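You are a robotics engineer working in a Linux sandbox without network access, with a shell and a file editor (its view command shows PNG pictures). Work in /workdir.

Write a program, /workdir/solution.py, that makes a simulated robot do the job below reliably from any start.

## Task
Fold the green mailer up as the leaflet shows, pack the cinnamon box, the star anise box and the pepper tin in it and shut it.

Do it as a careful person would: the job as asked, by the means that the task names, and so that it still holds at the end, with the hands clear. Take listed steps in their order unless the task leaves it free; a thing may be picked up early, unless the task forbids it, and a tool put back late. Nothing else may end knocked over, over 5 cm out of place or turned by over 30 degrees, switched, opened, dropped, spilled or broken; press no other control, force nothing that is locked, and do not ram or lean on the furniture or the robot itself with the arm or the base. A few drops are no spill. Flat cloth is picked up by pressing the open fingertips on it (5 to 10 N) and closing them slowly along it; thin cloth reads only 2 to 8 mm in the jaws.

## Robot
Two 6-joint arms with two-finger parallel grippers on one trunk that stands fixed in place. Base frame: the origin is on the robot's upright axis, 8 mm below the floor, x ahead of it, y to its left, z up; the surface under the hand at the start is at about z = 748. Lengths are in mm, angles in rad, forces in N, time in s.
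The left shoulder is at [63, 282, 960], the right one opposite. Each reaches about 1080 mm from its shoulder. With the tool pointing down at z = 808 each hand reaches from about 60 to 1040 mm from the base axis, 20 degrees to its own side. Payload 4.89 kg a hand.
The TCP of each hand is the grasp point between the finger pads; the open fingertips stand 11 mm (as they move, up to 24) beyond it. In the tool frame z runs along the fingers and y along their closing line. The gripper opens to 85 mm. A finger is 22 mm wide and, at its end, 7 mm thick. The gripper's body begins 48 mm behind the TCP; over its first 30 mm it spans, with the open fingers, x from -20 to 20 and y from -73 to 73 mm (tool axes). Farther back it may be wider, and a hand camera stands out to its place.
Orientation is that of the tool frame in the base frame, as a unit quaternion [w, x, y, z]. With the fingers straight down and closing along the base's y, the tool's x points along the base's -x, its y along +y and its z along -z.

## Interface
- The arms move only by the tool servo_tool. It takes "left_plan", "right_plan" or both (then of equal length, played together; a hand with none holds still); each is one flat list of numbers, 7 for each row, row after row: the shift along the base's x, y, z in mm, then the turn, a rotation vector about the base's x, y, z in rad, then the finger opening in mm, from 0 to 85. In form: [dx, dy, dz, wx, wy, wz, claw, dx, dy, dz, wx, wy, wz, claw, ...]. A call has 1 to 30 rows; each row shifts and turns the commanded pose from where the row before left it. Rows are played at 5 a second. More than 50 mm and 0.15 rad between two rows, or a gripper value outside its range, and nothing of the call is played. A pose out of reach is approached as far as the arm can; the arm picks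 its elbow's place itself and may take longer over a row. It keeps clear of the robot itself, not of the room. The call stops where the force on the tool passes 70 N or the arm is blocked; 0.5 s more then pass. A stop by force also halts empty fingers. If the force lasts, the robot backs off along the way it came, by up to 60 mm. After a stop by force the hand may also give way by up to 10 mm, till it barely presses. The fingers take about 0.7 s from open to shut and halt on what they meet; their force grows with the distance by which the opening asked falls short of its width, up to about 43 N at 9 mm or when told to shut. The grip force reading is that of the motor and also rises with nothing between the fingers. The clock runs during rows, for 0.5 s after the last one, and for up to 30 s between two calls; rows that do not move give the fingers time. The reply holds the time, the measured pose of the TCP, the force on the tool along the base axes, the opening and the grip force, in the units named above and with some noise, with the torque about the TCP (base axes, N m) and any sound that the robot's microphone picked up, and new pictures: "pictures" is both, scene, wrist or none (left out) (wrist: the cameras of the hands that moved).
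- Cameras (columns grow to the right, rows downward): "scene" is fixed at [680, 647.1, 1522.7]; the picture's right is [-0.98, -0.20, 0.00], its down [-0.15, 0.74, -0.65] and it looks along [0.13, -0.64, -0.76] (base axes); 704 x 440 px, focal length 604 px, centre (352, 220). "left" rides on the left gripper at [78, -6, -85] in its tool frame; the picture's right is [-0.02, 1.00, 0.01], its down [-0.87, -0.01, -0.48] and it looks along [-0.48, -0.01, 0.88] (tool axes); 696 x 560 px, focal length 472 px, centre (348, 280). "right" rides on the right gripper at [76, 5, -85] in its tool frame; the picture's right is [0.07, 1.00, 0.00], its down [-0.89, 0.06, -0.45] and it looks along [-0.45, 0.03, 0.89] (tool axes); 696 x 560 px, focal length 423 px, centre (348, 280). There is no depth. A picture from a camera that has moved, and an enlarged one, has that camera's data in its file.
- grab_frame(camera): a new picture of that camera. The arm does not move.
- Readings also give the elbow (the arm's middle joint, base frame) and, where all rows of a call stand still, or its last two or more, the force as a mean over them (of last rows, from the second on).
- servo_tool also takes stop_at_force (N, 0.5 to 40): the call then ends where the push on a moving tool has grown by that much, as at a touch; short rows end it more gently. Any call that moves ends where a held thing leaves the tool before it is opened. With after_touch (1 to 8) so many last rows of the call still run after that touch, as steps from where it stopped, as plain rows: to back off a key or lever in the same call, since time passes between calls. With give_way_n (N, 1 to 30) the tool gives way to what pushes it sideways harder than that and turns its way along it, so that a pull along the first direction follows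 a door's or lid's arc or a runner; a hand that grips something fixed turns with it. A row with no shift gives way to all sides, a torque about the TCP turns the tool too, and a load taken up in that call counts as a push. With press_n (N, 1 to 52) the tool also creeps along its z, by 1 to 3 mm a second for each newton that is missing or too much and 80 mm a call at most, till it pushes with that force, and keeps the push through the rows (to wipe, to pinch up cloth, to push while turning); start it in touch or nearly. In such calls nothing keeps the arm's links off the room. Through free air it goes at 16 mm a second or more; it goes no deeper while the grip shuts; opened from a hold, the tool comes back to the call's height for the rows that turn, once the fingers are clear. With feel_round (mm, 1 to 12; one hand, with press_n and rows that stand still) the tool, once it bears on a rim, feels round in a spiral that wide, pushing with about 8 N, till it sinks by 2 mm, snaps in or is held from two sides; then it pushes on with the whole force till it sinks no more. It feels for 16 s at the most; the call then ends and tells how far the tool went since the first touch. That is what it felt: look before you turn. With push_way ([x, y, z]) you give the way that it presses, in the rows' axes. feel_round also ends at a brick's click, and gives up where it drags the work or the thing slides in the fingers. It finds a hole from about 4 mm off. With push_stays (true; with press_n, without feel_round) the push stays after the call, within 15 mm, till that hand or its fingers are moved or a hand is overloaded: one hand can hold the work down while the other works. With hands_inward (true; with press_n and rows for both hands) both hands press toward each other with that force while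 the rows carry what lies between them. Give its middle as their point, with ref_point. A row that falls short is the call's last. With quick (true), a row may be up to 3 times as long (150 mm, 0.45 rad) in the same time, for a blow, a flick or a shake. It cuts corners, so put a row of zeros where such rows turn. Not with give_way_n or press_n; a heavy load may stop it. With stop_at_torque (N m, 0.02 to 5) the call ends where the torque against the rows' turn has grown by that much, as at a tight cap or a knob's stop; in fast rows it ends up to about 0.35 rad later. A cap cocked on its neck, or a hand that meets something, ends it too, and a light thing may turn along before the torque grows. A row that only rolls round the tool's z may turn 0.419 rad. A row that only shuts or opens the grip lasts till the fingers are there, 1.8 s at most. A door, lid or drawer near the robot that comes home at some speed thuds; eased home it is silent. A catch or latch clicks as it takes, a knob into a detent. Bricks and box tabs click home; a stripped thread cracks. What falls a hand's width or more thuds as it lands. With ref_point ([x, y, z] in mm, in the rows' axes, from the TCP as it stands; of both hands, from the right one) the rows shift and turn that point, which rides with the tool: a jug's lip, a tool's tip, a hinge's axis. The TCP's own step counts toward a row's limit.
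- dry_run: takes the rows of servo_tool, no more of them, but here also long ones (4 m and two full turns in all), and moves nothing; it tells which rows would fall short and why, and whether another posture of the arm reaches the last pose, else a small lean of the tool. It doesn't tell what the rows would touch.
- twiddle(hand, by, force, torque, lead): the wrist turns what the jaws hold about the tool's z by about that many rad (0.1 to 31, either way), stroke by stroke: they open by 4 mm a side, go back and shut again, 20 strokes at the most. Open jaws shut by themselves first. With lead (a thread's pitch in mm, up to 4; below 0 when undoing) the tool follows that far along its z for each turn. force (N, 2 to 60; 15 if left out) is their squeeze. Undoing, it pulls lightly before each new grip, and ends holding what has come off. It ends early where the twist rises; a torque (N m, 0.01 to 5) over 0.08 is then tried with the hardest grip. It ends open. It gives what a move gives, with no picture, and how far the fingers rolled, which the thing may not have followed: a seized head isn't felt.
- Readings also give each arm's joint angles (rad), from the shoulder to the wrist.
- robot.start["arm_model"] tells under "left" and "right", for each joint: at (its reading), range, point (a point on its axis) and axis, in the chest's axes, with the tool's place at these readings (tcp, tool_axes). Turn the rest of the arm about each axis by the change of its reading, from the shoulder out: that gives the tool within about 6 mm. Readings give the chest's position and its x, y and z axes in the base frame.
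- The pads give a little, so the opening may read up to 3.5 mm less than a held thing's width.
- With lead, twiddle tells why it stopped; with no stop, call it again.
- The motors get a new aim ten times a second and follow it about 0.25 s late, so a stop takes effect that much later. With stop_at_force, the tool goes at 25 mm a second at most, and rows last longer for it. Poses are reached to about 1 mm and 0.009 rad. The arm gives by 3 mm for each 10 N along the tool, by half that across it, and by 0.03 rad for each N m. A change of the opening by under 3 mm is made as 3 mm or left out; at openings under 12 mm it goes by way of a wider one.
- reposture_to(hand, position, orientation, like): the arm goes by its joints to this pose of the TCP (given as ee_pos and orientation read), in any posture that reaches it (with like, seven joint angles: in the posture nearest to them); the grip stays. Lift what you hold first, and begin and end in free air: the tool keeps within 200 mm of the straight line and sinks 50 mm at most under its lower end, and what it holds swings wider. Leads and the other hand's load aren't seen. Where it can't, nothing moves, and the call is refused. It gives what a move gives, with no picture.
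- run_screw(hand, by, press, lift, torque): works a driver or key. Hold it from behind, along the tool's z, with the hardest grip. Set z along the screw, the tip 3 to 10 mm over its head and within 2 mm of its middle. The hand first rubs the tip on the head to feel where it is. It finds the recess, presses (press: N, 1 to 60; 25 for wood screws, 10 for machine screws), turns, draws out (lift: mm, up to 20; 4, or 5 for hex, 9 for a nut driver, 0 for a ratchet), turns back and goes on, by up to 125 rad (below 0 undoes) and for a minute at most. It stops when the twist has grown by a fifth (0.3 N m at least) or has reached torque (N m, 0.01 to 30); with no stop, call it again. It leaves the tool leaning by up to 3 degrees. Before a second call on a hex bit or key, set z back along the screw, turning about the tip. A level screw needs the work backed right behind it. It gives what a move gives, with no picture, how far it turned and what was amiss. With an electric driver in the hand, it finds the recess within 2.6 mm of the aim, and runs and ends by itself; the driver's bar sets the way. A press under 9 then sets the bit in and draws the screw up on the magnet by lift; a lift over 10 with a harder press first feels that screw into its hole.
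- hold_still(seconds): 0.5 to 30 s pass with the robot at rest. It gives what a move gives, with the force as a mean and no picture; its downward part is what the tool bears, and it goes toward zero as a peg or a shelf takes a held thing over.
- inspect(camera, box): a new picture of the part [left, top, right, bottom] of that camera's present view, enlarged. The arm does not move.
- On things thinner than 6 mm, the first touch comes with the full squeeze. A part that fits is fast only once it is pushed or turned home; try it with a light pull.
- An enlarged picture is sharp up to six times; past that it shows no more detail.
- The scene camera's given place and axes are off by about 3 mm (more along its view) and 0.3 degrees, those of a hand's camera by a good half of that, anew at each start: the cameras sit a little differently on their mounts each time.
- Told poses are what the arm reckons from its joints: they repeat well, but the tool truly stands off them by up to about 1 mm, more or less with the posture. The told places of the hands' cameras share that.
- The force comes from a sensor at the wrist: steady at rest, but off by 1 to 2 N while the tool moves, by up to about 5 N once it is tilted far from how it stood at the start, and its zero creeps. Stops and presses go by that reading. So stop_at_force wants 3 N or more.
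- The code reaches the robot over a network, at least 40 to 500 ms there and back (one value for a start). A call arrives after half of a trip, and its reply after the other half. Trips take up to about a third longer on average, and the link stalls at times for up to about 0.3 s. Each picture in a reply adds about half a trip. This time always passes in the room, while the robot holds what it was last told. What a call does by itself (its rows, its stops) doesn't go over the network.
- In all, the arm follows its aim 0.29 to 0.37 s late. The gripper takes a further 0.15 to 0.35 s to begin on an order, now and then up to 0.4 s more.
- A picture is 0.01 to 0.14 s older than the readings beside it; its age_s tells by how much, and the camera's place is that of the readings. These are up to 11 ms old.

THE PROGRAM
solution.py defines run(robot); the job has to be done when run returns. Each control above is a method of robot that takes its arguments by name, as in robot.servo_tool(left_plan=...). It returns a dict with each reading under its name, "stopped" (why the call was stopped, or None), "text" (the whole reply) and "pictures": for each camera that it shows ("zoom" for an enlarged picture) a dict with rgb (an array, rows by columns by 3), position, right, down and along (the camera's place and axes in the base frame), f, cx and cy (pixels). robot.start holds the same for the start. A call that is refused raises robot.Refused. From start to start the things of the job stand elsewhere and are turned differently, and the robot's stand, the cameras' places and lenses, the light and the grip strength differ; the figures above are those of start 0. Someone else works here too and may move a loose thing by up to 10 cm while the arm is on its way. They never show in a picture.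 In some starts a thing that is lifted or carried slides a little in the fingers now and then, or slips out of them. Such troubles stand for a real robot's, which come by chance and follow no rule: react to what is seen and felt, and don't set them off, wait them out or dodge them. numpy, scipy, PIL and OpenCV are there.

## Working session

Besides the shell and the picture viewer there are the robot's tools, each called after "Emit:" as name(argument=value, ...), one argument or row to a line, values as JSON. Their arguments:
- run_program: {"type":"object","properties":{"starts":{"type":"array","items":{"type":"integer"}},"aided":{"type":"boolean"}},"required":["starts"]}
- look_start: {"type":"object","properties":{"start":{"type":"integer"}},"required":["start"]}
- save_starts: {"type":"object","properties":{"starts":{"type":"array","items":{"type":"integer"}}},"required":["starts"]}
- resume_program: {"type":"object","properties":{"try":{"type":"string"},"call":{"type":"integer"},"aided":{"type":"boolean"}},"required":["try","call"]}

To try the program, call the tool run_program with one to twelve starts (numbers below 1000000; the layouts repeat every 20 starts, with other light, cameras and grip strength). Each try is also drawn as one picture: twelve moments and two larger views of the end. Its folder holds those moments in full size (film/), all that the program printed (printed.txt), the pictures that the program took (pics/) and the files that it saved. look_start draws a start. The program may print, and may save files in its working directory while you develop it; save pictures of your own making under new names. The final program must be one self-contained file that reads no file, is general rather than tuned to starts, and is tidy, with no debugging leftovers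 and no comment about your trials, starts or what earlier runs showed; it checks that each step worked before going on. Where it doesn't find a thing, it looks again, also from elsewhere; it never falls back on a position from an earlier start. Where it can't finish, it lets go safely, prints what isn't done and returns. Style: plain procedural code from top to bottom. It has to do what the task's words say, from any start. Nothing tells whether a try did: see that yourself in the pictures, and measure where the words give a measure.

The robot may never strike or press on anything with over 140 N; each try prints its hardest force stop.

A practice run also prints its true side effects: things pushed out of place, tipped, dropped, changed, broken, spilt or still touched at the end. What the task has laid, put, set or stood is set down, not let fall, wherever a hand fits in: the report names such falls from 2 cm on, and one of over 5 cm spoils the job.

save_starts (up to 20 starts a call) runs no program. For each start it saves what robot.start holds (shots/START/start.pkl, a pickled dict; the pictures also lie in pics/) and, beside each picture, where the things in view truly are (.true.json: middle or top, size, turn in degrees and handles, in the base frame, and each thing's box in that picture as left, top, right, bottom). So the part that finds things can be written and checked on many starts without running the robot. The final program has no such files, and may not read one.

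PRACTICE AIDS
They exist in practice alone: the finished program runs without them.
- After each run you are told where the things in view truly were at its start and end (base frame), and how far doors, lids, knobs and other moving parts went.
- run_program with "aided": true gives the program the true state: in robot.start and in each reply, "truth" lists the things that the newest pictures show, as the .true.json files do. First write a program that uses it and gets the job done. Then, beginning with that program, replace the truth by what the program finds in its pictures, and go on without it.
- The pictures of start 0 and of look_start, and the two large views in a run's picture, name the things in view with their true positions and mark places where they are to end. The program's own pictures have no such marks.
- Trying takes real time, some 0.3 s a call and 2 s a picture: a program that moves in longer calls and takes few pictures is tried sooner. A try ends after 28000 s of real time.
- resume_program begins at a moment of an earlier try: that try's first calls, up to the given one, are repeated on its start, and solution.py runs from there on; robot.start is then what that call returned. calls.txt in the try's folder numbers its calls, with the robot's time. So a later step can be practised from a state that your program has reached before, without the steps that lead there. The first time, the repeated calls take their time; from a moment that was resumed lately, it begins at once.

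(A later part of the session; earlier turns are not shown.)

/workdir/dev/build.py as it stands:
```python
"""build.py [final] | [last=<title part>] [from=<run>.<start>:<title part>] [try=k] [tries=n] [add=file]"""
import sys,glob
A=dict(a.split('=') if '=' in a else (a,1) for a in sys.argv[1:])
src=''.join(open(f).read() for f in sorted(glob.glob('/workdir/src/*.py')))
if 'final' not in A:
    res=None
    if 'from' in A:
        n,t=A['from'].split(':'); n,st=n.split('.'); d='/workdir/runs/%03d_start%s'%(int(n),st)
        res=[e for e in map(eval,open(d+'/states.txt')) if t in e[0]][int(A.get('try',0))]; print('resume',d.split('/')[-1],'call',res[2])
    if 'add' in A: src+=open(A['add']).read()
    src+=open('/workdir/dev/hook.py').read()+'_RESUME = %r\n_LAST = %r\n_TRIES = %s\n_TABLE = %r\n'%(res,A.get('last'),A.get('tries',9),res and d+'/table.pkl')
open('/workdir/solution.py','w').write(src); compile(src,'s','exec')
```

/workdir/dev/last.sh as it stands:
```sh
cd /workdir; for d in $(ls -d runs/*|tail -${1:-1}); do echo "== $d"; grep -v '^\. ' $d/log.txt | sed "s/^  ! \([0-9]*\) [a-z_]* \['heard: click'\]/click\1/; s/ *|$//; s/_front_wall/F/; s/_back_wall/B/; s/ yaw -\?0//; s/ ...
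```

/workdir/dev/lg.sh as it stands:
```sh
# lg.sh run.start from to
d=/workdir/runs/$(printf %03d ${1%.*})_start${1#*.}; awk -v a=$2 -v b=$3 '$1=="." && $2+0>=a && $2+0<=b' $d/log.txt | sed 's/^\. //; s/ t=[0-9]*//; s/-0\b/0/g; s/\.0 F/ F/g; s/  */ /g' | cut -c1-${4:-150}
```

Emit:
resume_program(
  try="073_start229",
  call=433,
  aided=true,
)

```text
start 229: the program ran to its end; ended at 1151 s after 89 calls; force stops 0; side effects: none; picture: runs/076_start229/film.png
truly, at the start (base frame, mm): green mailer middle [584.0, 18.0, 732.0], turned -100.0 degrees; cinnamon box middle [738.0, 213.0, 739.0], turned 139.0 degrees; green mailer inside top [589.0, 18.0, 733.0], turned -100.0 degrees; star anise box middle [603.0, 369.0, 739.0], turned 61.0 degrees; pepper tin middle [618.0, -360.0, 739.0], turned 90.0 degrees; green mailer left inner wall middle [618.0, 202.0, 732.0], turned to -0.0 degrees (shut 90.0, open 0.0); green mailer left front ear middle [523.0, 141.0, 732.0], turned to -0.0 degrees (shut 90.0, open 0.0); green mailer left wall top middle [612.0, 170.0, 732.0], turned to -0.0 degrees (shut 90.0, open 0.0); green mailer right inner wall middle [551.0, -165.0, 732.0], turned to -0.0 degrees (shut 90.0, open 0.0); green mailer right wall top middle [557.0, -133.0, 732.0], turned to -0.0 degrees (shut 90.0, open 0.0); green mailer right outer wall middle [563.0, -100.0, 732.0], turned to -0.0 degrees (shut 90.0, open 0.0); green mailer left outer wall middle [606.0, 136.0, 732.0], turned to -0.0 degrees (shut 90.0, open 0.0); green mailer right front ear middle [484.0, -74.0, 732.0], turned to -0.0 degrees (shut 90.0, open 0.0); green mailer right back ear middle [646.0, -104.0, 732.0], turned to 0.0 degrees (shut 90.0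, open 0.0); green mailer left back ear middle [685.0, 111.0, 732.0], turned to 0.0 degrees (shut 90.0, open 0.0); green mailer front wall middle [502.0, 33.0, 732.0], turned to 0.0 degrees (shut 90.0, open 0.0)
truly, at the end (base frame, mm): green mailer right wall top middle [563.0, -73.0, 792.0], turned to 93.8 degrees (shut 90.0, open 0.0); green mailer left wall top middle [567.0, 99.0, 792.0], turned to 93.7 degrees (shut 90.0, open 0.0); green mailer left lid wing middle [568.0, 90.0, 768.0], turned to 92.4 degrees (shut 90.0, open 0.0); green mailer right outer wall middle [563.0, -76.0, 762.0], turned to 89.6 degrees (shut 90.0, open 0.0); green mailer right lid wing middle [565.0, -61.0, 768.0], turned to 100.1 degrees (shut 90.0, open 0.0); green mailer left outer wall middle [567.0, 102.0, 762.0], turned to 89.6 degrees (shut 90.0, open 0.0); green mailer right inner wall middle [564.0, -69.0, 762.0], turned to 85.6 degrees (shut 90.0, open 0.0); green mailer left inner wall middle [567.0, 95.0, 762.0], turned to 85.6 degrees (shut 90.0, open 0.0); green mailer lid middle [566.0, 13.0, 790.0], turned to 91.5 degrees (shut 90.0, open 0.0); green mailer front wall middle [511.0, 14.0, 762.0], turned to 89.4 degrees (shut 90.0, open 0.0); green mailer tuck flap middle [514.0, 14.0, 761.0], turned to 88.1 degrees (shut 90.0, open 0.0); green mailer back wall middle [618.0, 12.0, 762.0], turned to 91.0 degrees (shut 90.0, open 0.0)
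truly, parts that move: green mailer left inner wall turns from 90 (shut) to 0 (open) degrees: -0 at the start, -0 to 99.8 on the way, 85.6 at the end; green mailer left front ear turns from 90 (shut) to 0 (open) degrees: -0 at the start, -6.7 to 172 on the way, 89.5 at the end; green mailer left wall top turns from 90 (shut) to 0 (open) degrees: -0 at the start, -0.5 to 98.2 on the way, 93.7 at the end; green mailer right inner wall turns from 90 (shut) to 0 (open) degrees: -0 at the start, -0 to 99.2 on the way, 85.6 at the end; green mailer right wall top turns from 90 (shut) to 0 (open) degrees: -0 at the start, -0 to 98.4 on the way, 93.8 at the end; green mailer right outer wall turns from 90 (shut) to 0 (open) degrees: -0 at the start, -0 to 90.8 on the way, 89.6 at the end; green mailer left outer wall turns from 90 (shut) to 0 (open) degrees: -0 at the start, -0.1 to 90.8 on the way, 89.6 at the end; green mailer right front ear turns from 90 (shut) to 0 (open) degrees: -0 at the start, -6.7 to 172 on the way, 89.5 at the end
Trouble in trying to fold the tuck flap: injected ('fold_flap', 0) line 14
```

```bash
cd /workdir && sh dev/last.sh 1 | cut -c1-400; sh dev/lg.sh 76.229 447 458 150
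```

```text
== runs/076_start229
  EXC RuntimeError("injected ('fold_flap', 0) line 14") fold_flap:1241 move:1365;fold_flap @433 bw=89 fw=90 lbe=90 lfe=90 liw=85 low=90 lwt=95 rfe=90 riw=84 rlw=76 row=90 rwt=95 l=-11 tf=48 |tf 28/48 rlw 100/76
  MOVED 449 star 608 -35 742 > 594 -32 742 rel -37 78 101 tilt 1;fold_flap AGAIN @447 tf=62 |rlw 100/76;fold_wings @465 l=-1 rbe=90 llw=92;fold_wings AGAIN @483 rlw=100;shut_lid @501 l=92 tf=88;end t=1151;
448 hold_front_wall:5 L[-34 -56 46] w50 F[0 0 0] box 1 -1 0
449 hold_front_wall:6 L[-33 -54 45] w2.7 F[0 0 0] box 0 0 0
450 hold_front_wall:11 L[-34 -54 46] w2.7 F[0 0 0] box 0 0 0 tilt 1
451 hold_front_wall:13 L[-34 -53 45] w3.2 F[1 -4 25] box 0 0 0
452 fold_flap:11 R[38 42 190] w50 F[1 -1 2] L[-34 -53 45] w3.2 F[1 -4 25] box 0 0 0
453 fold_flap:13 R[38 43 197] w3.2 F[0 1 16] L[-34 -53 45] w3.2 F[1 -3 25] bw=91 l=-6 tf=34 box 0 0 0
454 fold_flap:14 R[38 98 157] w2.7 F[2 -2 6] L[-34 -53 45] w3.2 F[1 -3 24] bw=86 l=-39 tf=102 box 0 0 0
455 fold_flap:15 L[-34 -53 45] w3.2 F[1 -3 24] box 0 0 0
456 fold_flap:16 R[37 21 184] w3.2 F[1 0 11] L[-34 -53 45] w3.2 F[1 -3 24] bw=91 l=-1 tf=62 box 0 0 0
457 fold_flap:17 R[38 22 180] w40 F[1 -1 2] L[-34 -53 45] w3.2 F[1 -3 24] l=-10 box 0 1 0
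458 fold_flap:18 R[80 -15 201] w40 F[0 -1 2] L[-34 -53 45] w3.2 F[0 -3 24] box 0 1 0
```

```bash
cd /workdir && python3 dev/build.py final && cp solution.py dev/final_v3.py && python3 -m pyflakes solution.py 2>/dev/null; awk 'length>120' solution.py | wc -l; wc -l solution.py
```

```text
0
1358 solution.py
```

Emit:
run_program(
  starts=[241,242,247,251,252,253],
)

```text
start 241: the program ran to its end; ended at 1133 s after 465 calls; force stops 0; side effects: none; picture: runs/077_start241/film.png
truly, at the start (base frame, mm): green mailer middle [675.0, -47.0, 737.0], turned 58.0 degrees; cinnamon box middle [544.0, 247.0, 743.0], turned -175.0 degrees; green mailer inside top [671.0, -44.0, 738.0], turned 58.0 degrees; star anise box middle [827.0, -248.0, 745.0], turned -85.0 degrees; pepper tin middle [691.0, 184.0, 744.0], turned 67.0 degrees; green mailer right lid wing middle [590.0, 127.0, 737.0], turned to 0.0 degrees (shut 90.0, open 0.0); green mailer tuck flap middle [470.0, 81.0, 737.0], turned to -0.0 degrees (shut 90.0, open 0.0); green mailer lid middle [536.0, 40.0, 737.0], turned to -0.0 degrees (shut 90.0, open 0.0); green mailer right back ear middle [667.0, 93.0, 737.0], turned to 0.0 degrees (shut 90.0, open 0.0); green mailer left front ear middle [683.0, -187.0, 737.0], turned to -0.0 degrees (shut 90.0, open 0.0); green mailer left wall top middle [594.0, -176.0, 737.0], turned to -0.0 degrees (shut 90.0, open 0.0); green mailer left outer wall middle [611.0, -150.0, 737.0], turned to -0.0 degrees (shut 90.0, open 0.0); green mailer left inner wall middle [579.0, -201.0, 737.0], turned to 0.0 degrees (shut 90.0, open 0.0); green mailer back wall middle [605.0, -3.0, 737.0], turned to -0.0 degrees (shut 90.0, open 0.0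); green mailer left back ear middle [546.0, -100.0, 737.0], turned to 0.0 degrees (shut 90.0, open 0.0); green mailer front wall middle [745.0, -91.0, 737.0], turned to 0.0 degrees (shut 90.0, open 0.0)
truly, at the end (base frame, mm): green mailer right wall top middle [523.0, -116.0, 791.0], turned to 90.1 degrees (shut 90.0, open 0.0); green mailer left wall top middle [524.0, 65.0, 791.0], turned to 90.0 degrees (shut 90.0, open 0.0); green mailer right lid wing middle [524.0, -107.0, 770.0], turned to 92.2 degrees (shut 90.0, open 0.0); green mailer right outer wall middle [523.0, -119.0, 764.0], turned to 89.5 degrees (shut 90.0, open 0.0); green mailer left lid wing middle [525.0, 56.0, 770.0], turned to 93.0 degrees (shut 90.0, open 0.0); green mailer left outer wall middle [524.0, 68.0, 764.0], turned to 89.5 degrees (shut 90.0, open 0.0); green mailer right inner wall middle [523.0, -112.0, 765.0], turned to 89.1 degrees (shut 90.0, open 0.0); green mailer left inner wall middle [524.0, 61.0, 765.0], turned to 89.2 degrees (shut 90.0, open 0.0); green mailer lid middle [524.0, -25.0, 790.0], turned to 90.9 degrees (shut 90.0, open 0.0); green mailer tuck flap middle [471.0, -25.0, 764.0], turned to 88.7 degrees (shut 90.0, open 0.0); green mailer front wall middle [468.0, -25.0, 764.0], turned to 89.5 degrees (shut 90.0, open 0.0); green mailer back wall middle [578.0, -26.0, 764.0], turned to 90.9 degrees (shut 90.0, open 0.0)
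truly, parts that move: green mailer right lid wing turns from 90 (shut) to 0 (open) degrees: 0 at the start, -0.3 to 172 on the way, 92.2 at the end; green mailer tuck flap turns from 90 (shut) to 0 (open) degrees: -0 at the start, -0.5 to 117 on the way, 88.7 at the end; green mailer lid turns from 90 (shut) to 0 (open) degrees: -0 at the start, -25.9 to 90.9 on the way, 90.9 at the end; green mailer right back ear turns from 90 (shut) to 0 (open) degrees: 0 at the start, -44 to 172 on the way, 89.5 at the end; green mailer left front ear turns from 90 (shut) to 0 (open) degrees: -0 at the start, -9.7 to 172 on the way, 89.5 at the end; green mailer left wall top turns from 90 (shut) to 0 (open) degrees: -0 at the start, -0.4 to 98.1 on the way, 90 at the end; green mailer left outer wall turns from 90 (shut) to 0 (open) degrees: -0 at the start, -0.1 to 91 on the way, 89.5 at the end; green mailer left inner wall turns from 90 (shut) to 0 (open) degrees: 0 at the start, 0 to 109.2 on the way, 89.2 at the end

start 242: the program ran to its end; ended at 1069 s after 456 calls; force stops 0; side effects: none; picture: runs/077_start242/film.png
truly, at the start (base frame, mm): green mailer middle [685.0, 19.0, 738.0], turned -55.0 degrees; cinnamon box middle [674.0, -313.0, 746.0], turned 80.0 degrees; green mailer inside top [688.0, 21.0, 739.0], turned -55.0 degrees; star anise box middle [550.0, 256.0, 746.0], turned 27.0 degrees; pepper tin middle [645.0, 316.0, 745.0], turned -60.0 degrees; green mailer right front ear middle [678.0, -122.0, 738.0], turned to -0.0 degrees (shut 90.0, open 0.0); green mailer front wall middle [613.0, -31.0, 738.0], turned to 0.0 degrees (shut 90.0, open 0.0); green mailer right outer wall middle [754.0, -81.0, 738.0], turned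 to -0.0 degrees (shut 90.0, open 0.0); green mailer left inner wall middle [577.0, 174.0, 738.0], turned to -0.0 degrees (shut 90.0, open 0.0); green mailer right wall top middle [773.0, -109.0, 738.0], turned to -0.0 degrees (shut 90.0, open 0.0); green mailer right inner wall middle [792.0, -136.0, 738.0], turned to -0.0 degrees (shut 90.0, open 0.0); green mailer left wall top middle [596.0, 146.0, 738.0], turned to -0.0 degrees (shut 90.0, open 0.0); green mailer left back ear middle [691.0, 159.0, 738.0], turned to 0.0 degrees (shut 90.0, open 0.0); green mailer left lid wing middle [769.0, 202.0, 738.0], turned to 0.0 degrees (shut 90.0, open 0.0); green mailer left outer wall middle [615.0, 118.0, 738.0], turned to -0.0 degrees (shut 90.0, open 0.0); green mailer left front ear middle [550.0, 61.0, 738.0], turned to -0.0 degrees (shut 90.0, open 0.0)
truly, at the end (base frame, mm): green mailer right wall top middle [630.0, -69.0, 799.0], turned to 92.3 degrees (shut 90.0, open 0.0); green mailer left wall top middle [632.0, 106.0, 799.0], turned to 92.6 degrees (shut 90.0, open 0.0); green mailer right lid wing middle [631.0, -60.0, 775.0], turned to 92.9 degrees (shut 90.0, open 0.0); green mailer right outer wall middle [630.0, -72.0, 769.0], turned to 89.6 degrees (shut 90.0, open 0.0); green mailer right inner wall middle [630.0, -65.0, 769.0], turned to 87.1 degrees (shut 90.0, open 0.0); green mailer left lid wing middle [633.0, 96.0, 775.0], turned to 92.2 degrees (shut 90.0, open 0.0); green mailer left outer wall middle [632.0, 109.0, 769.0], turned to 89.6 degrees (shut 90.0, open 0.0); green mailer left inner wall middle [632.0, 102.0, 769.0], turned to 86.7 degrees (shut 90.0, open 0.0); green mailer lid middle [632.0, 18.0, 797.0], turned to 91.1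 degrees (shut 90.0, open 0.0); green mailer front wall middle [574.0, 19.0, 768.0], turned to 89.5 degrees (shut 90.0, open 0.0); green mailer tuck flap middle [577.0, 19.0, 768.0], turned to 88.5 degrees (shut 90.0, open 0.0); green mailer back wall middle [687.0, 18.0, 769.0], turned to 90.9 degrees (shut 90.0, open 0.0)
truly, parts that move: green mailer right front ear turns from 90 (shut) to 0 (open) degrees: -0 at the start, -14 to 172 on the way, 89.5 at the end; green mailer front wall turns from 90 (shut) to 0 (open) degrees: 0 at the start, 0 to 143.1 on the way, 89.5 at the end; green mailer right outer wall turns from 90 (shut) to 0 (open) degrees: -0 at the start, -0.1 to 91 on the way, 89.6 at the end; green mailer left inner wall turns from 90 (shut) to 0 (open) degrees: -0 at the start, -0 to 97.7 on the way, 86.7 at the end; green mailer right wall top turns from 90 (shut) to 0 (open) degrees: -0 at the start, -0 to 96.5 on the way, 92.3 at the end; green mailer right inner wall turns from 90 (shut) to 0 (open) degrees: -0 at the start, -0 to 109.6 on the way, 87.1 at the end; green mailer left wall top turns from 90 (shut) to 0 (open) degrees: -0 at the start, -0.4 to 98 on the way, 92.6 at the end; green mailer left back ear turns from 90 (shut) to 0 (open) degrees: 0 at the start, -40 to 172 on the way, 89.5 at the end

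start 247: the program ran to its end; ended at 1027 s after 427 calls; force stops 0; side effects: none; picture: runs/077_start247/film.png
truly, at the start (base frame, mm): green mailer middle [437.0, 43.0, 745.0], turned -99.0 degrees; cinnamon box middle [435.0, 343.0, 753.0], turned 153.0 degrees; green mailer inside top [441.0, 43.0, 747.0], turned -99.0 degrees; star anise box middle [346.0, 267.0, 753.0], turned -74.0 degrees; pepper tin middle [390.0, -273.0, 753.0], turned -78.0 degrees; green mailer right lid wing middle [589.0, -73.0, 745.0], turned to 0.0 degrees (shut 90.0, open 0.0); green mailer right back ear middle [503.0, -70.0, 745.0], turned to 0.0 degrees (shut 90.0, open 0.0); green mailer lid middle [603.0, 16.0, 745.0], turned to -0.0 degrees (shut 90.0, open 0.0); green mailer back wall middle [521.0, 30.0, 745.0], turned to -0.0 degrees (shut 90.0, open 0.0); mailer leaflet middle [800.0, -100.0, 876.0], turned -99.0 degrees; green mailer right outer wall middle [419.0, -65.0, 745.0], turned to -0.0 degrees (shut 90.0, open 0.0); green mailer tuck flap middle [681.0, 4.0, 745.0], turned to -0.0 degrees (shut 90.0, open 0.0); green mailer right wall top middle [414.0, -97.0, 745.0], turned to -0.0 degrees (shut 90.0, open 0.0); green mailer right inner wall middle [409.0, -128.0, 745.0], turned to -0.0 degrees (shut 90.0, open 0.0); green mailer left lid wing middle [618.0, 106.0, 745.0], turned to 0.0 degrees (shut 90.0, open 0.0); green mailer left back ear middle [535.0, 130.0, 745.0], turned to 0.0 degrees (shut 90.0, open 0.0)
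truly, at the end (base frame, mm): green mailer left wall top middle [458.0, 97.0, 803.0], turned to 90.9 degrees (shut 90.0, open 0.0); green mailer right wall top middle [458.0, -58.0, 803.0], turned to 91.2 degrees (shut 90.0, open 0.0); green mailer left lid wing middle [459.0, 87.0, 780.0], turned to 93.2 degrees (shut 90.0, open 0.0); green mailer left outer wall middle [458.0, 100.0, 774.0], turned to 89.5 degrees (shut 90.0, open 0.0); green mailer right lid wing middle [459.0, -49.0, 780.0], turned to 92.7 degrees (shut 90.0, open 0.0); green mailer left inner wall middle [458.0, 93.0, 775.0], turned to 88.4 degrees (shut 90.0, open 0.0); green mailer right outer wall middle [458.0, -61.0, 774.0], turned to 89.5 degrees (shut 90.0, open 0.0); green mailer right inner wall middle [458.0, -54.0, 775.0], turned to 88.1 degrees (shut 90.0, open 0.0); green mailer lid middle [459.0, 19.0, 801.0], turned to 91.1 degrees (shut 90.0, open 0.0); green mailer front wall middle [402.0, 20.0, 774.0], turned to 89.6 degrees (shut 90.0, open 0.0); green mailer tuck flap middle [405.0, 20.0, 774.0], turned to 88.4 degrees (shut 90.0, open 0.0); green mailer back wall middle [513.0, 19.0, 774.0], turned to 90.9 degrees (shut 90.0, open 0.0); mailer leaflet middle [802.0, -100.0, 876.0], turned -99.0 degrees
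truly, parts that move: green mailer right lid wing turns from 90 (shut) to 0 (open) degrees: 0 at the start, 0 to 172 on the way, 92.7 at the end; green mailer right back ear turns from 90 (shut) to 0 (open) degrees: 0 at the start, -46.7 to 172 on the way, 89.5 at the end; green mailer lid turns from 90 (shut) to 0 (open) degrees: -0 at the start, -26.4 to 91.1 on the way, 91.1 at the end; green mailer back wall turns from 90 (shut) to 0 (open) degrees: -0 at the start, -0 to 152.8 on the way, 90.9 at the end; green mailer right outer wall turns from 90 (shut) to 0 (open) degrees: -0 at the start, -0.1 to 90.7 on the way, 89.5 at the end; green mailer tuck flap turns from 90 (shut) to 0 (open) degrees: -0 at the start, -0 to 121.4 on the way, 88.4 at the end; green mailer right wall top turns from 90 (shut) to 0 (open) degrees: -0 at the start, -0 to 98.6 on the way, 91.2 at the end; green mailer right inner wall turns from 90 (shut) to 0 (open) degrees: -0 at the start, -0 to 98.2 on the way, 88.1 at the end

start 251: the program ran to its end; ended at 1020 s after 442 calls; force stops 0; side effects: none; picture: runs/077_start251/film.png
truly, at the start (base frame, mm): green mailer middle [440.0, -52.0, 732.0], turned -59.0 degrees; cinnamon box middle [357.0, 254.0, 739.0], turned -132.0 degrees; green mailer inside top [444.0, -49.0, 734.0], turned -59.0 degrees; star anise box middle [428.0, 377.0, 739.0], turned 49.0 degrees; pepper tin middle [329.0, -224.0, 739.0], turned -160.0 degrees; green mailer right inner wall middle [532.0, -203.0, 732.0], turned to -0.0 degrees (shut 90.0, open 0.0); green mailer right wall top middle [517.0, -178.0, 732.0], turned to -0.0 degrees (shut 90.0, open 0.0); green mailer right outer wall middle [501.0, -153.0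, 732.0], turned to -0.0 degrees (shut 90.0, open 0.0); green mailer right back ear middle [566.0, -105.0, 732.0], turned to 0.0 degrees (shut 90.0, open 0.0); green mailer right front ear middle [429.0, -188.0, 732.0], turned to -0.0 degrees (shut 90.0, open 0.0); green mailer right lid wing middle [630.0, -53.0, 732.0], turned to 0.0 degrees (shut 90.0, open 0.0); green mailer back wall middle [510.0, -9.0, 732.0], turned to -0.0 degrees (shut 90.0, open 0.0); green mailer front wall middle [370.0, -94.0, 732.0], turned to 0.0 degrees (shut 90.0, open 0.0); green mailer lid middle [578.0, 32.0, 732.0], turned to -0.0 degrees (shut 90.0, open 0.0); mailer leaflet middle [822.0, 28.0, 863.0], turned -95.0 degrees; green mailer left lid wing middle [527.0, 117.0, 732.0], turned to 0.0 degrees (shut 90.0, open 0.0)
truly, at the end (base frame, mm): green mailer left wall top middle [460.0, 68.0, 786.0], turned to 90.3 degrees (shut 90.0, open 0.0); green mailer right wall top middle [462.0, -108.0, 786.0], turned to 90.0 degrees (shut 90.0, open 0.0); green mailer left lid wing middle [461.0, 59.0, 764.0], turned to 92.6 degrees (shut 90.0, open 0.0); green mailer left outer wall middle [460.0, 71.0, 759.0], turned to 89.5 degrees (shut 90.0, open 0.0); green mailer right lid wing middle [463.0, -99.0, 764.0], turned to 92.1 degrees (shut 90.0, open 0.0); green mailer right outer wall middle [462.0, -111.0, 759.0], turned to 89.5 degrees (shut 90.0, open 0.0); green mailer left inner wall middle [460.0, 64.0, 760.0], turned to 89.0 degrees (shut 90.0, open 0.0); green mailer right inner wall middle [461.0, -104.0, 760.0], turned to 89.2 degrees (shut 90.0, open 0.0); green mailer lid middle [461.0, -20.0, 783.0], turned to 91.3 degrees (shut 90.0, open 0.0); green mailer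 front wall middle [405.0, -20.0, 759.0], turned to 89.3 degrees (shut 90.0, open 0.0); green mailer tuck flap middle [408.0, -20.0, 758.0], turned to 88.2 degrees (shut 90.0, open 0.0); green mailer back wall middle [515.0, -19.0, 759.0], turned to 91.2 degrees (shut 90.0, open 0.0)
truly, parts that move: green mailer right inner wall turns from 90 (shut) to 0 (open) degrees: -0 at the start, -0 to 108.5 on the way, 89.2 at the end; green mailer right wall top turns from 90 (shut) to 0 (open) degrees: -0 at the start, -0 to 97.9 on the way, 90 at the end; green mailer right outer wall turns from 90 (shut) to 0 (open) degrees: -0 at the start, -0.1 to 91 on the way, 89.5 at the end; green mailer right back ear turns from 90 (shut) to 0 (open) degrees: 0 at the start, -58 to 172 on the way, 89.5 at the end; green mailer right front ear turns from 90 (shut) to 0 (open) degrees: -0 at the start, -10.2 to 172 on the way, 89.5 at the end; green mailer right lid wing turns from 90 (shut) to 0 (open) degrees: 0 at the start, 0 to 172 on the way, 92.1 at the end; green mailer back wall turns from 90 (shut) to 0 (open) degrees: -0 at the start, -0 to 156 on the way, 91.2 at the end; green mailer front wall turns from 90 (shut) to 0 (open) degrees: 0 at the start, 0 to 141.2 on the way, 89.3 at the end

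start 252: the program ran to its end; ended at 1052 s after 482 calls; force stops 0; side effects: none; picture: runs/077_start252/film.png
truly, at the start (base frame, mm): green mailer middle [597.0, -12.0, 735.0], turned -131.0 degrees; cinnamon box middle [779.0, 248.0, 742.0], turned 108.0 degrees; green mailer inside top [601.0, -15.0, 737.0], turned -131.0 degrees; star anise box middle [678.0, 238.0, 743.0], turned 147.0 degrees; pepper tin middle [512.0, -266.0, 744.0], turned -155.0 degrees; green mailer right lid wing middle [656.0, -194.0, 735.0], turned to 0.0 degrees (shut 90.0, open 0.0); green mailer right back ear middle [587.0, -147.0, 735.0], turned to 0.0 degrees (shut 90.0, open 0.0); green mailer lid middle [720.0, -119.0, 735.0], turned to -0.0 degrees (shut 90.0, open 0.0); green mailer left front ear middle [608.0, 123.0, 735.0], turned to -0.0 degrees (shut 90.0, open 0.0); green mailer back wall middle [660.0, -66.0, 735.0], turned to -0.0 degrees (shut 90.0, open 0.0); green mailer right outer wall middle [520.0, -101.0, 735.0], turned to -0.0 degrees (shut 90.0, open 0.0); green mailer right wall top middle [499.0, -126.0, 735.0], turned to -0.0 degrees (shut 90.0, open 0.0); green mailer tuck flap middle [778.0, -169.0, 735.0], turned to -0.0 degrees (shut 90.0, open 0.0); green mailer right inner wall middle [478.0, -149.0, 735.0], turned to -0.0 degrees (shut 90.0, open 0.0); green mailer left inner wall middle [717.0, 125.0, 735.0], turned to -0.0 degrees (shut 90.0, open 0.0); green mailer left wall top middle [696.0, 101.0, 735.0], turned to -0.0 degrees (shut 90.0, open 0.0)
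truly, at the end (base frame, mm): green mailer right wall top middle [557.0, -109.0, 793.0], turned to 85.6 degrees (shut 90.0, open 0.0); green mailer left wall top middle [561.0, 63.0, 793.0], turned to 85.6 degrees (shut 90.0, open 0.0); green mailer right lid wing middle [558.0, -100.0, 770.0], turned to 92.0 degrees (shut 90.0, open 0.0); green mailer right outer wall middle [557.0, -112.0, 764.0], turned to 89.5 degrees (shut 90.0, open 0.0); green mailer right inner wall middle [557.0, -105.0, 766.0], turned to 93.6 degrees (shut 90.0, open 0.0); green mailer left lid wing middle [562.0, 54.0, 770.0], turned to 91.0 degrees (shut 90.0, open 0.0); green mailer left outer wall middle [561.0, 66.0, 764.0], turned to 89.5 degrees (shut 90.0, open 0.0); green mailer left inner wall middle [561.0, 59.0, 766.0], turned to 93.6 degrees (shut 90.0, open 0.0); green mailer lid middle [560.0, -23.0, 791.0], turned to 91.3 degrees (shut 90.0, open 0.0); green mailer front wall middle [505.0, -22.0, 764.0], turned to 89.5 degrees (shut 90.0, open 0.0); green mailer tuck flap middle [508.0, -22.0, 764.0], turned to 88.2 degrees (shut 90.0, open 0.0); green mailer back wall middle [612.0, -24.0, 764.0], turned to 90.9 degrees (shut 90.0, open 0.0)
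truly, parts that move: green mailer right lid wing turns from 90 (shut) to 0 (open) degrees: 0 at the start, 0 to 172 on the way, 92 at the end; green mailer right back ear turns from 90 (shut) to 0 (open) degrees: 0 at the start, -44.6 to 172 on the way, 89.5 at the end; green mailer lid turns from 90 (shut) to 0 (open) degrees: -0 at the start, -20.6 to 91.3 on the way, 91.3 at the end; green mailer left front ear turns from 90 (shut) to 0 (open) degrees: -0 at the start, -12.6 to 172 on the way, 89.5 at the end; green mailer back wall turns from 90 (shut) to 0 (open) degrees: -0 at the start, -0 to 152.3 on the way, 90.9 at the end; green mailer right outer wall turns from 90 (shut) to 0 (open) degrees: -0 at the start, -0.1 to 90.7 on the way, 89.5 at the end; green mailer right wall top turns from 90 (shut) to 0 (open) degrees: -0 at the start, -0 to 98.4 on the way, 85.6 at the end; green mailer tuck flap turns from 90 (shut) to 0 (open) degrees: -0 at the start, -0 to 118.8 on the way, 88.2 at the end

start 253: the program ran to its end; ended at 1024 s after 465 calls; force stops 0; side effects: none; picture: runs/077_start253/film.png
truly, at the start (base frame, mm): green mailer middle [665.0, 73.0, 739.0], turned -104.0 degrees; cinnamon box middle [724.0, -356.0, 747.0], turned -151.0 degrees; green mailer inside top [669.0, 73.0, 741.0], turned -104.0 degrees; star anise box middle [573.0, 270.0, 747.0], turned 45.0 degrees; pepper tin middle [758.0, 295.0, 747.0], turned -114.0 degrees; green mailer right inner wall middle [623.0, -93.0, 739.0], turned to -0.0 degrees (shut 90.0, open 0.0); green mailer right wall top middle [630.0, -65.0, 739.0], turned to -0.0 degrees (shut 90.0, open 0.0); green mailer right front ear middle [566.0, -9.0, 739.0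], turned to -0.0 degrees (shut 90.0, open 0.0); green mailer right outer wall middle [638.0, -35.0, 739.0], turned to -0.0 degrees (shut 90.0, open 0.0); green mailer right back ear middle [713.0, -46.0, 739.0], turned to 0.0 degrees (shut 90.0, open 0.0); green mailer left front ear middle [617.0, 193.0, 739.0], turned to -0.0 degrees (shut 90.0, open 0.0); green mailer left inner wall middle [707.0, 240.0, 739.0], turned to -0.0 degrees (shut 90.0, open 0.0); green mailer front wall middle [591.0, 92.0, 739.0], turned to 0.0 degrees (shut 90.0, open 0.0); green mailer left wall top middle [700.0, 212.0, 739.0], turned to -0.0 degrees (shut 90.0, open 0.0); green mailer left outer wall middle [692.0, 182.0, 739.0], turned to -0.0 degrees (shut 90.0, open 0.0); green mailer right lid wing middle [790.0, -54.0, 739.0], turned to 0.0 degrees (shut 90.0, open 0.0)
truly, at the end (base frame, mm): green mailer left wall top middle [646.0, 104.0, 793.0], turned to 93.8 degrees (shut 90.0, open 0.0); green mailer right wall top middle [648.0, -60.0, 793.0], turned to 93.5 degrees (shut 90.0, open 0.0); green mailer left lid wing middle [648.0, 95.0, 772.0], turned to 91.9 degrees (shut 90.0, open 0.0); green mailer left outer wall middle [646.0, 107.0, 766.0], turned to 89.5 degrees (shut 90.0, open 0.0); green mailer right outer wall middle [648.0, -63.0, 766.0], turned to 89.5 degrees (shut 90.0, open 0.0); green mailer right lid wing middle [649.0, -51.0, 772.0], turned to 92.3 degrees (shut 90.0, open 0.0); green mailer left inner wall middle [646.0, 100.0, 767.0], turned to 85.5 degrees (shut 90.0, open 0.0); green mailer right inner wall middle [648.0, -56.0, 767.0], turned to 85.7 degrees (shut 90.0, open 0.0); green mailer lid middle [648.0, 22.0, 791.0], turned to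 91.5 degrees (shut 90.0, open 0.0); green mailer front wall middle [597.0, 21.0, 766.0], turned to 89.5 degrees (shut 90.0, open 0.0); green mailer tuck flap middle [600.0, 22.0, 765.0], turned to 88.0 degrees (shut 90.0, open 0.0); green mailer back wall middle [697.0, 22.0, 766.0], turned to 91.0 degrees (shut 90.0, open 0.0)
truly, parts that move: green mailer right inner wall turns from 90 (shut) to 0 (open) degrees: -0 at the start, -0 to 108.7 on the way, 85.7 at the end; green mailer right wall top turns from 90 (shut) to 0 (open) degrees: -0 at the start, -0 to 98.4 on the way, 93.5 at the end; green mailer right front ear turns from 90 (shut) to 0 (open) degrees: -0 at the start, -9.8 to 172 on the way, 89.4 at the end; green mailer right outer wall turns from 90 (shut) to 0 (open) degrees: -0 at the start, -0.1 to 90.8 on the way, 89.5 at the end; green mailer right back ear turns from 90 (shut) to 0 (open) degrees: 0 at the start, -43.5 to 172 on the way, 89.4 at the end; green mailer left front ear turns from 90 (shut) to 0 (open) degrees: -0 at the start, -9.8 to 172 on the way, 89.4 at the end; green mailer left inner wall turns from 90 (shut) to 0 (open) degrees: -0 at the start, -0 to 99.8 on the way, 85.5 at the end; green mailer front wall turns from 90 (shut) to 0 (open) degrees: 0 at the start, 0 to 141.1 on the way, 89.5 at the end
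```

```bash
cd /workdir && cmp solution.py dev/final_v3.py && wc -l solution.py && ls runs | tail -8 && ls runs/077_start241
```

```text
1358 solution.py
075_start229
076_start229
077_start241
077_start242
077_start247
077_start251
077_start252
077_start253
calls.txt
film
film.png
pics
printed.txt
solution.py
```

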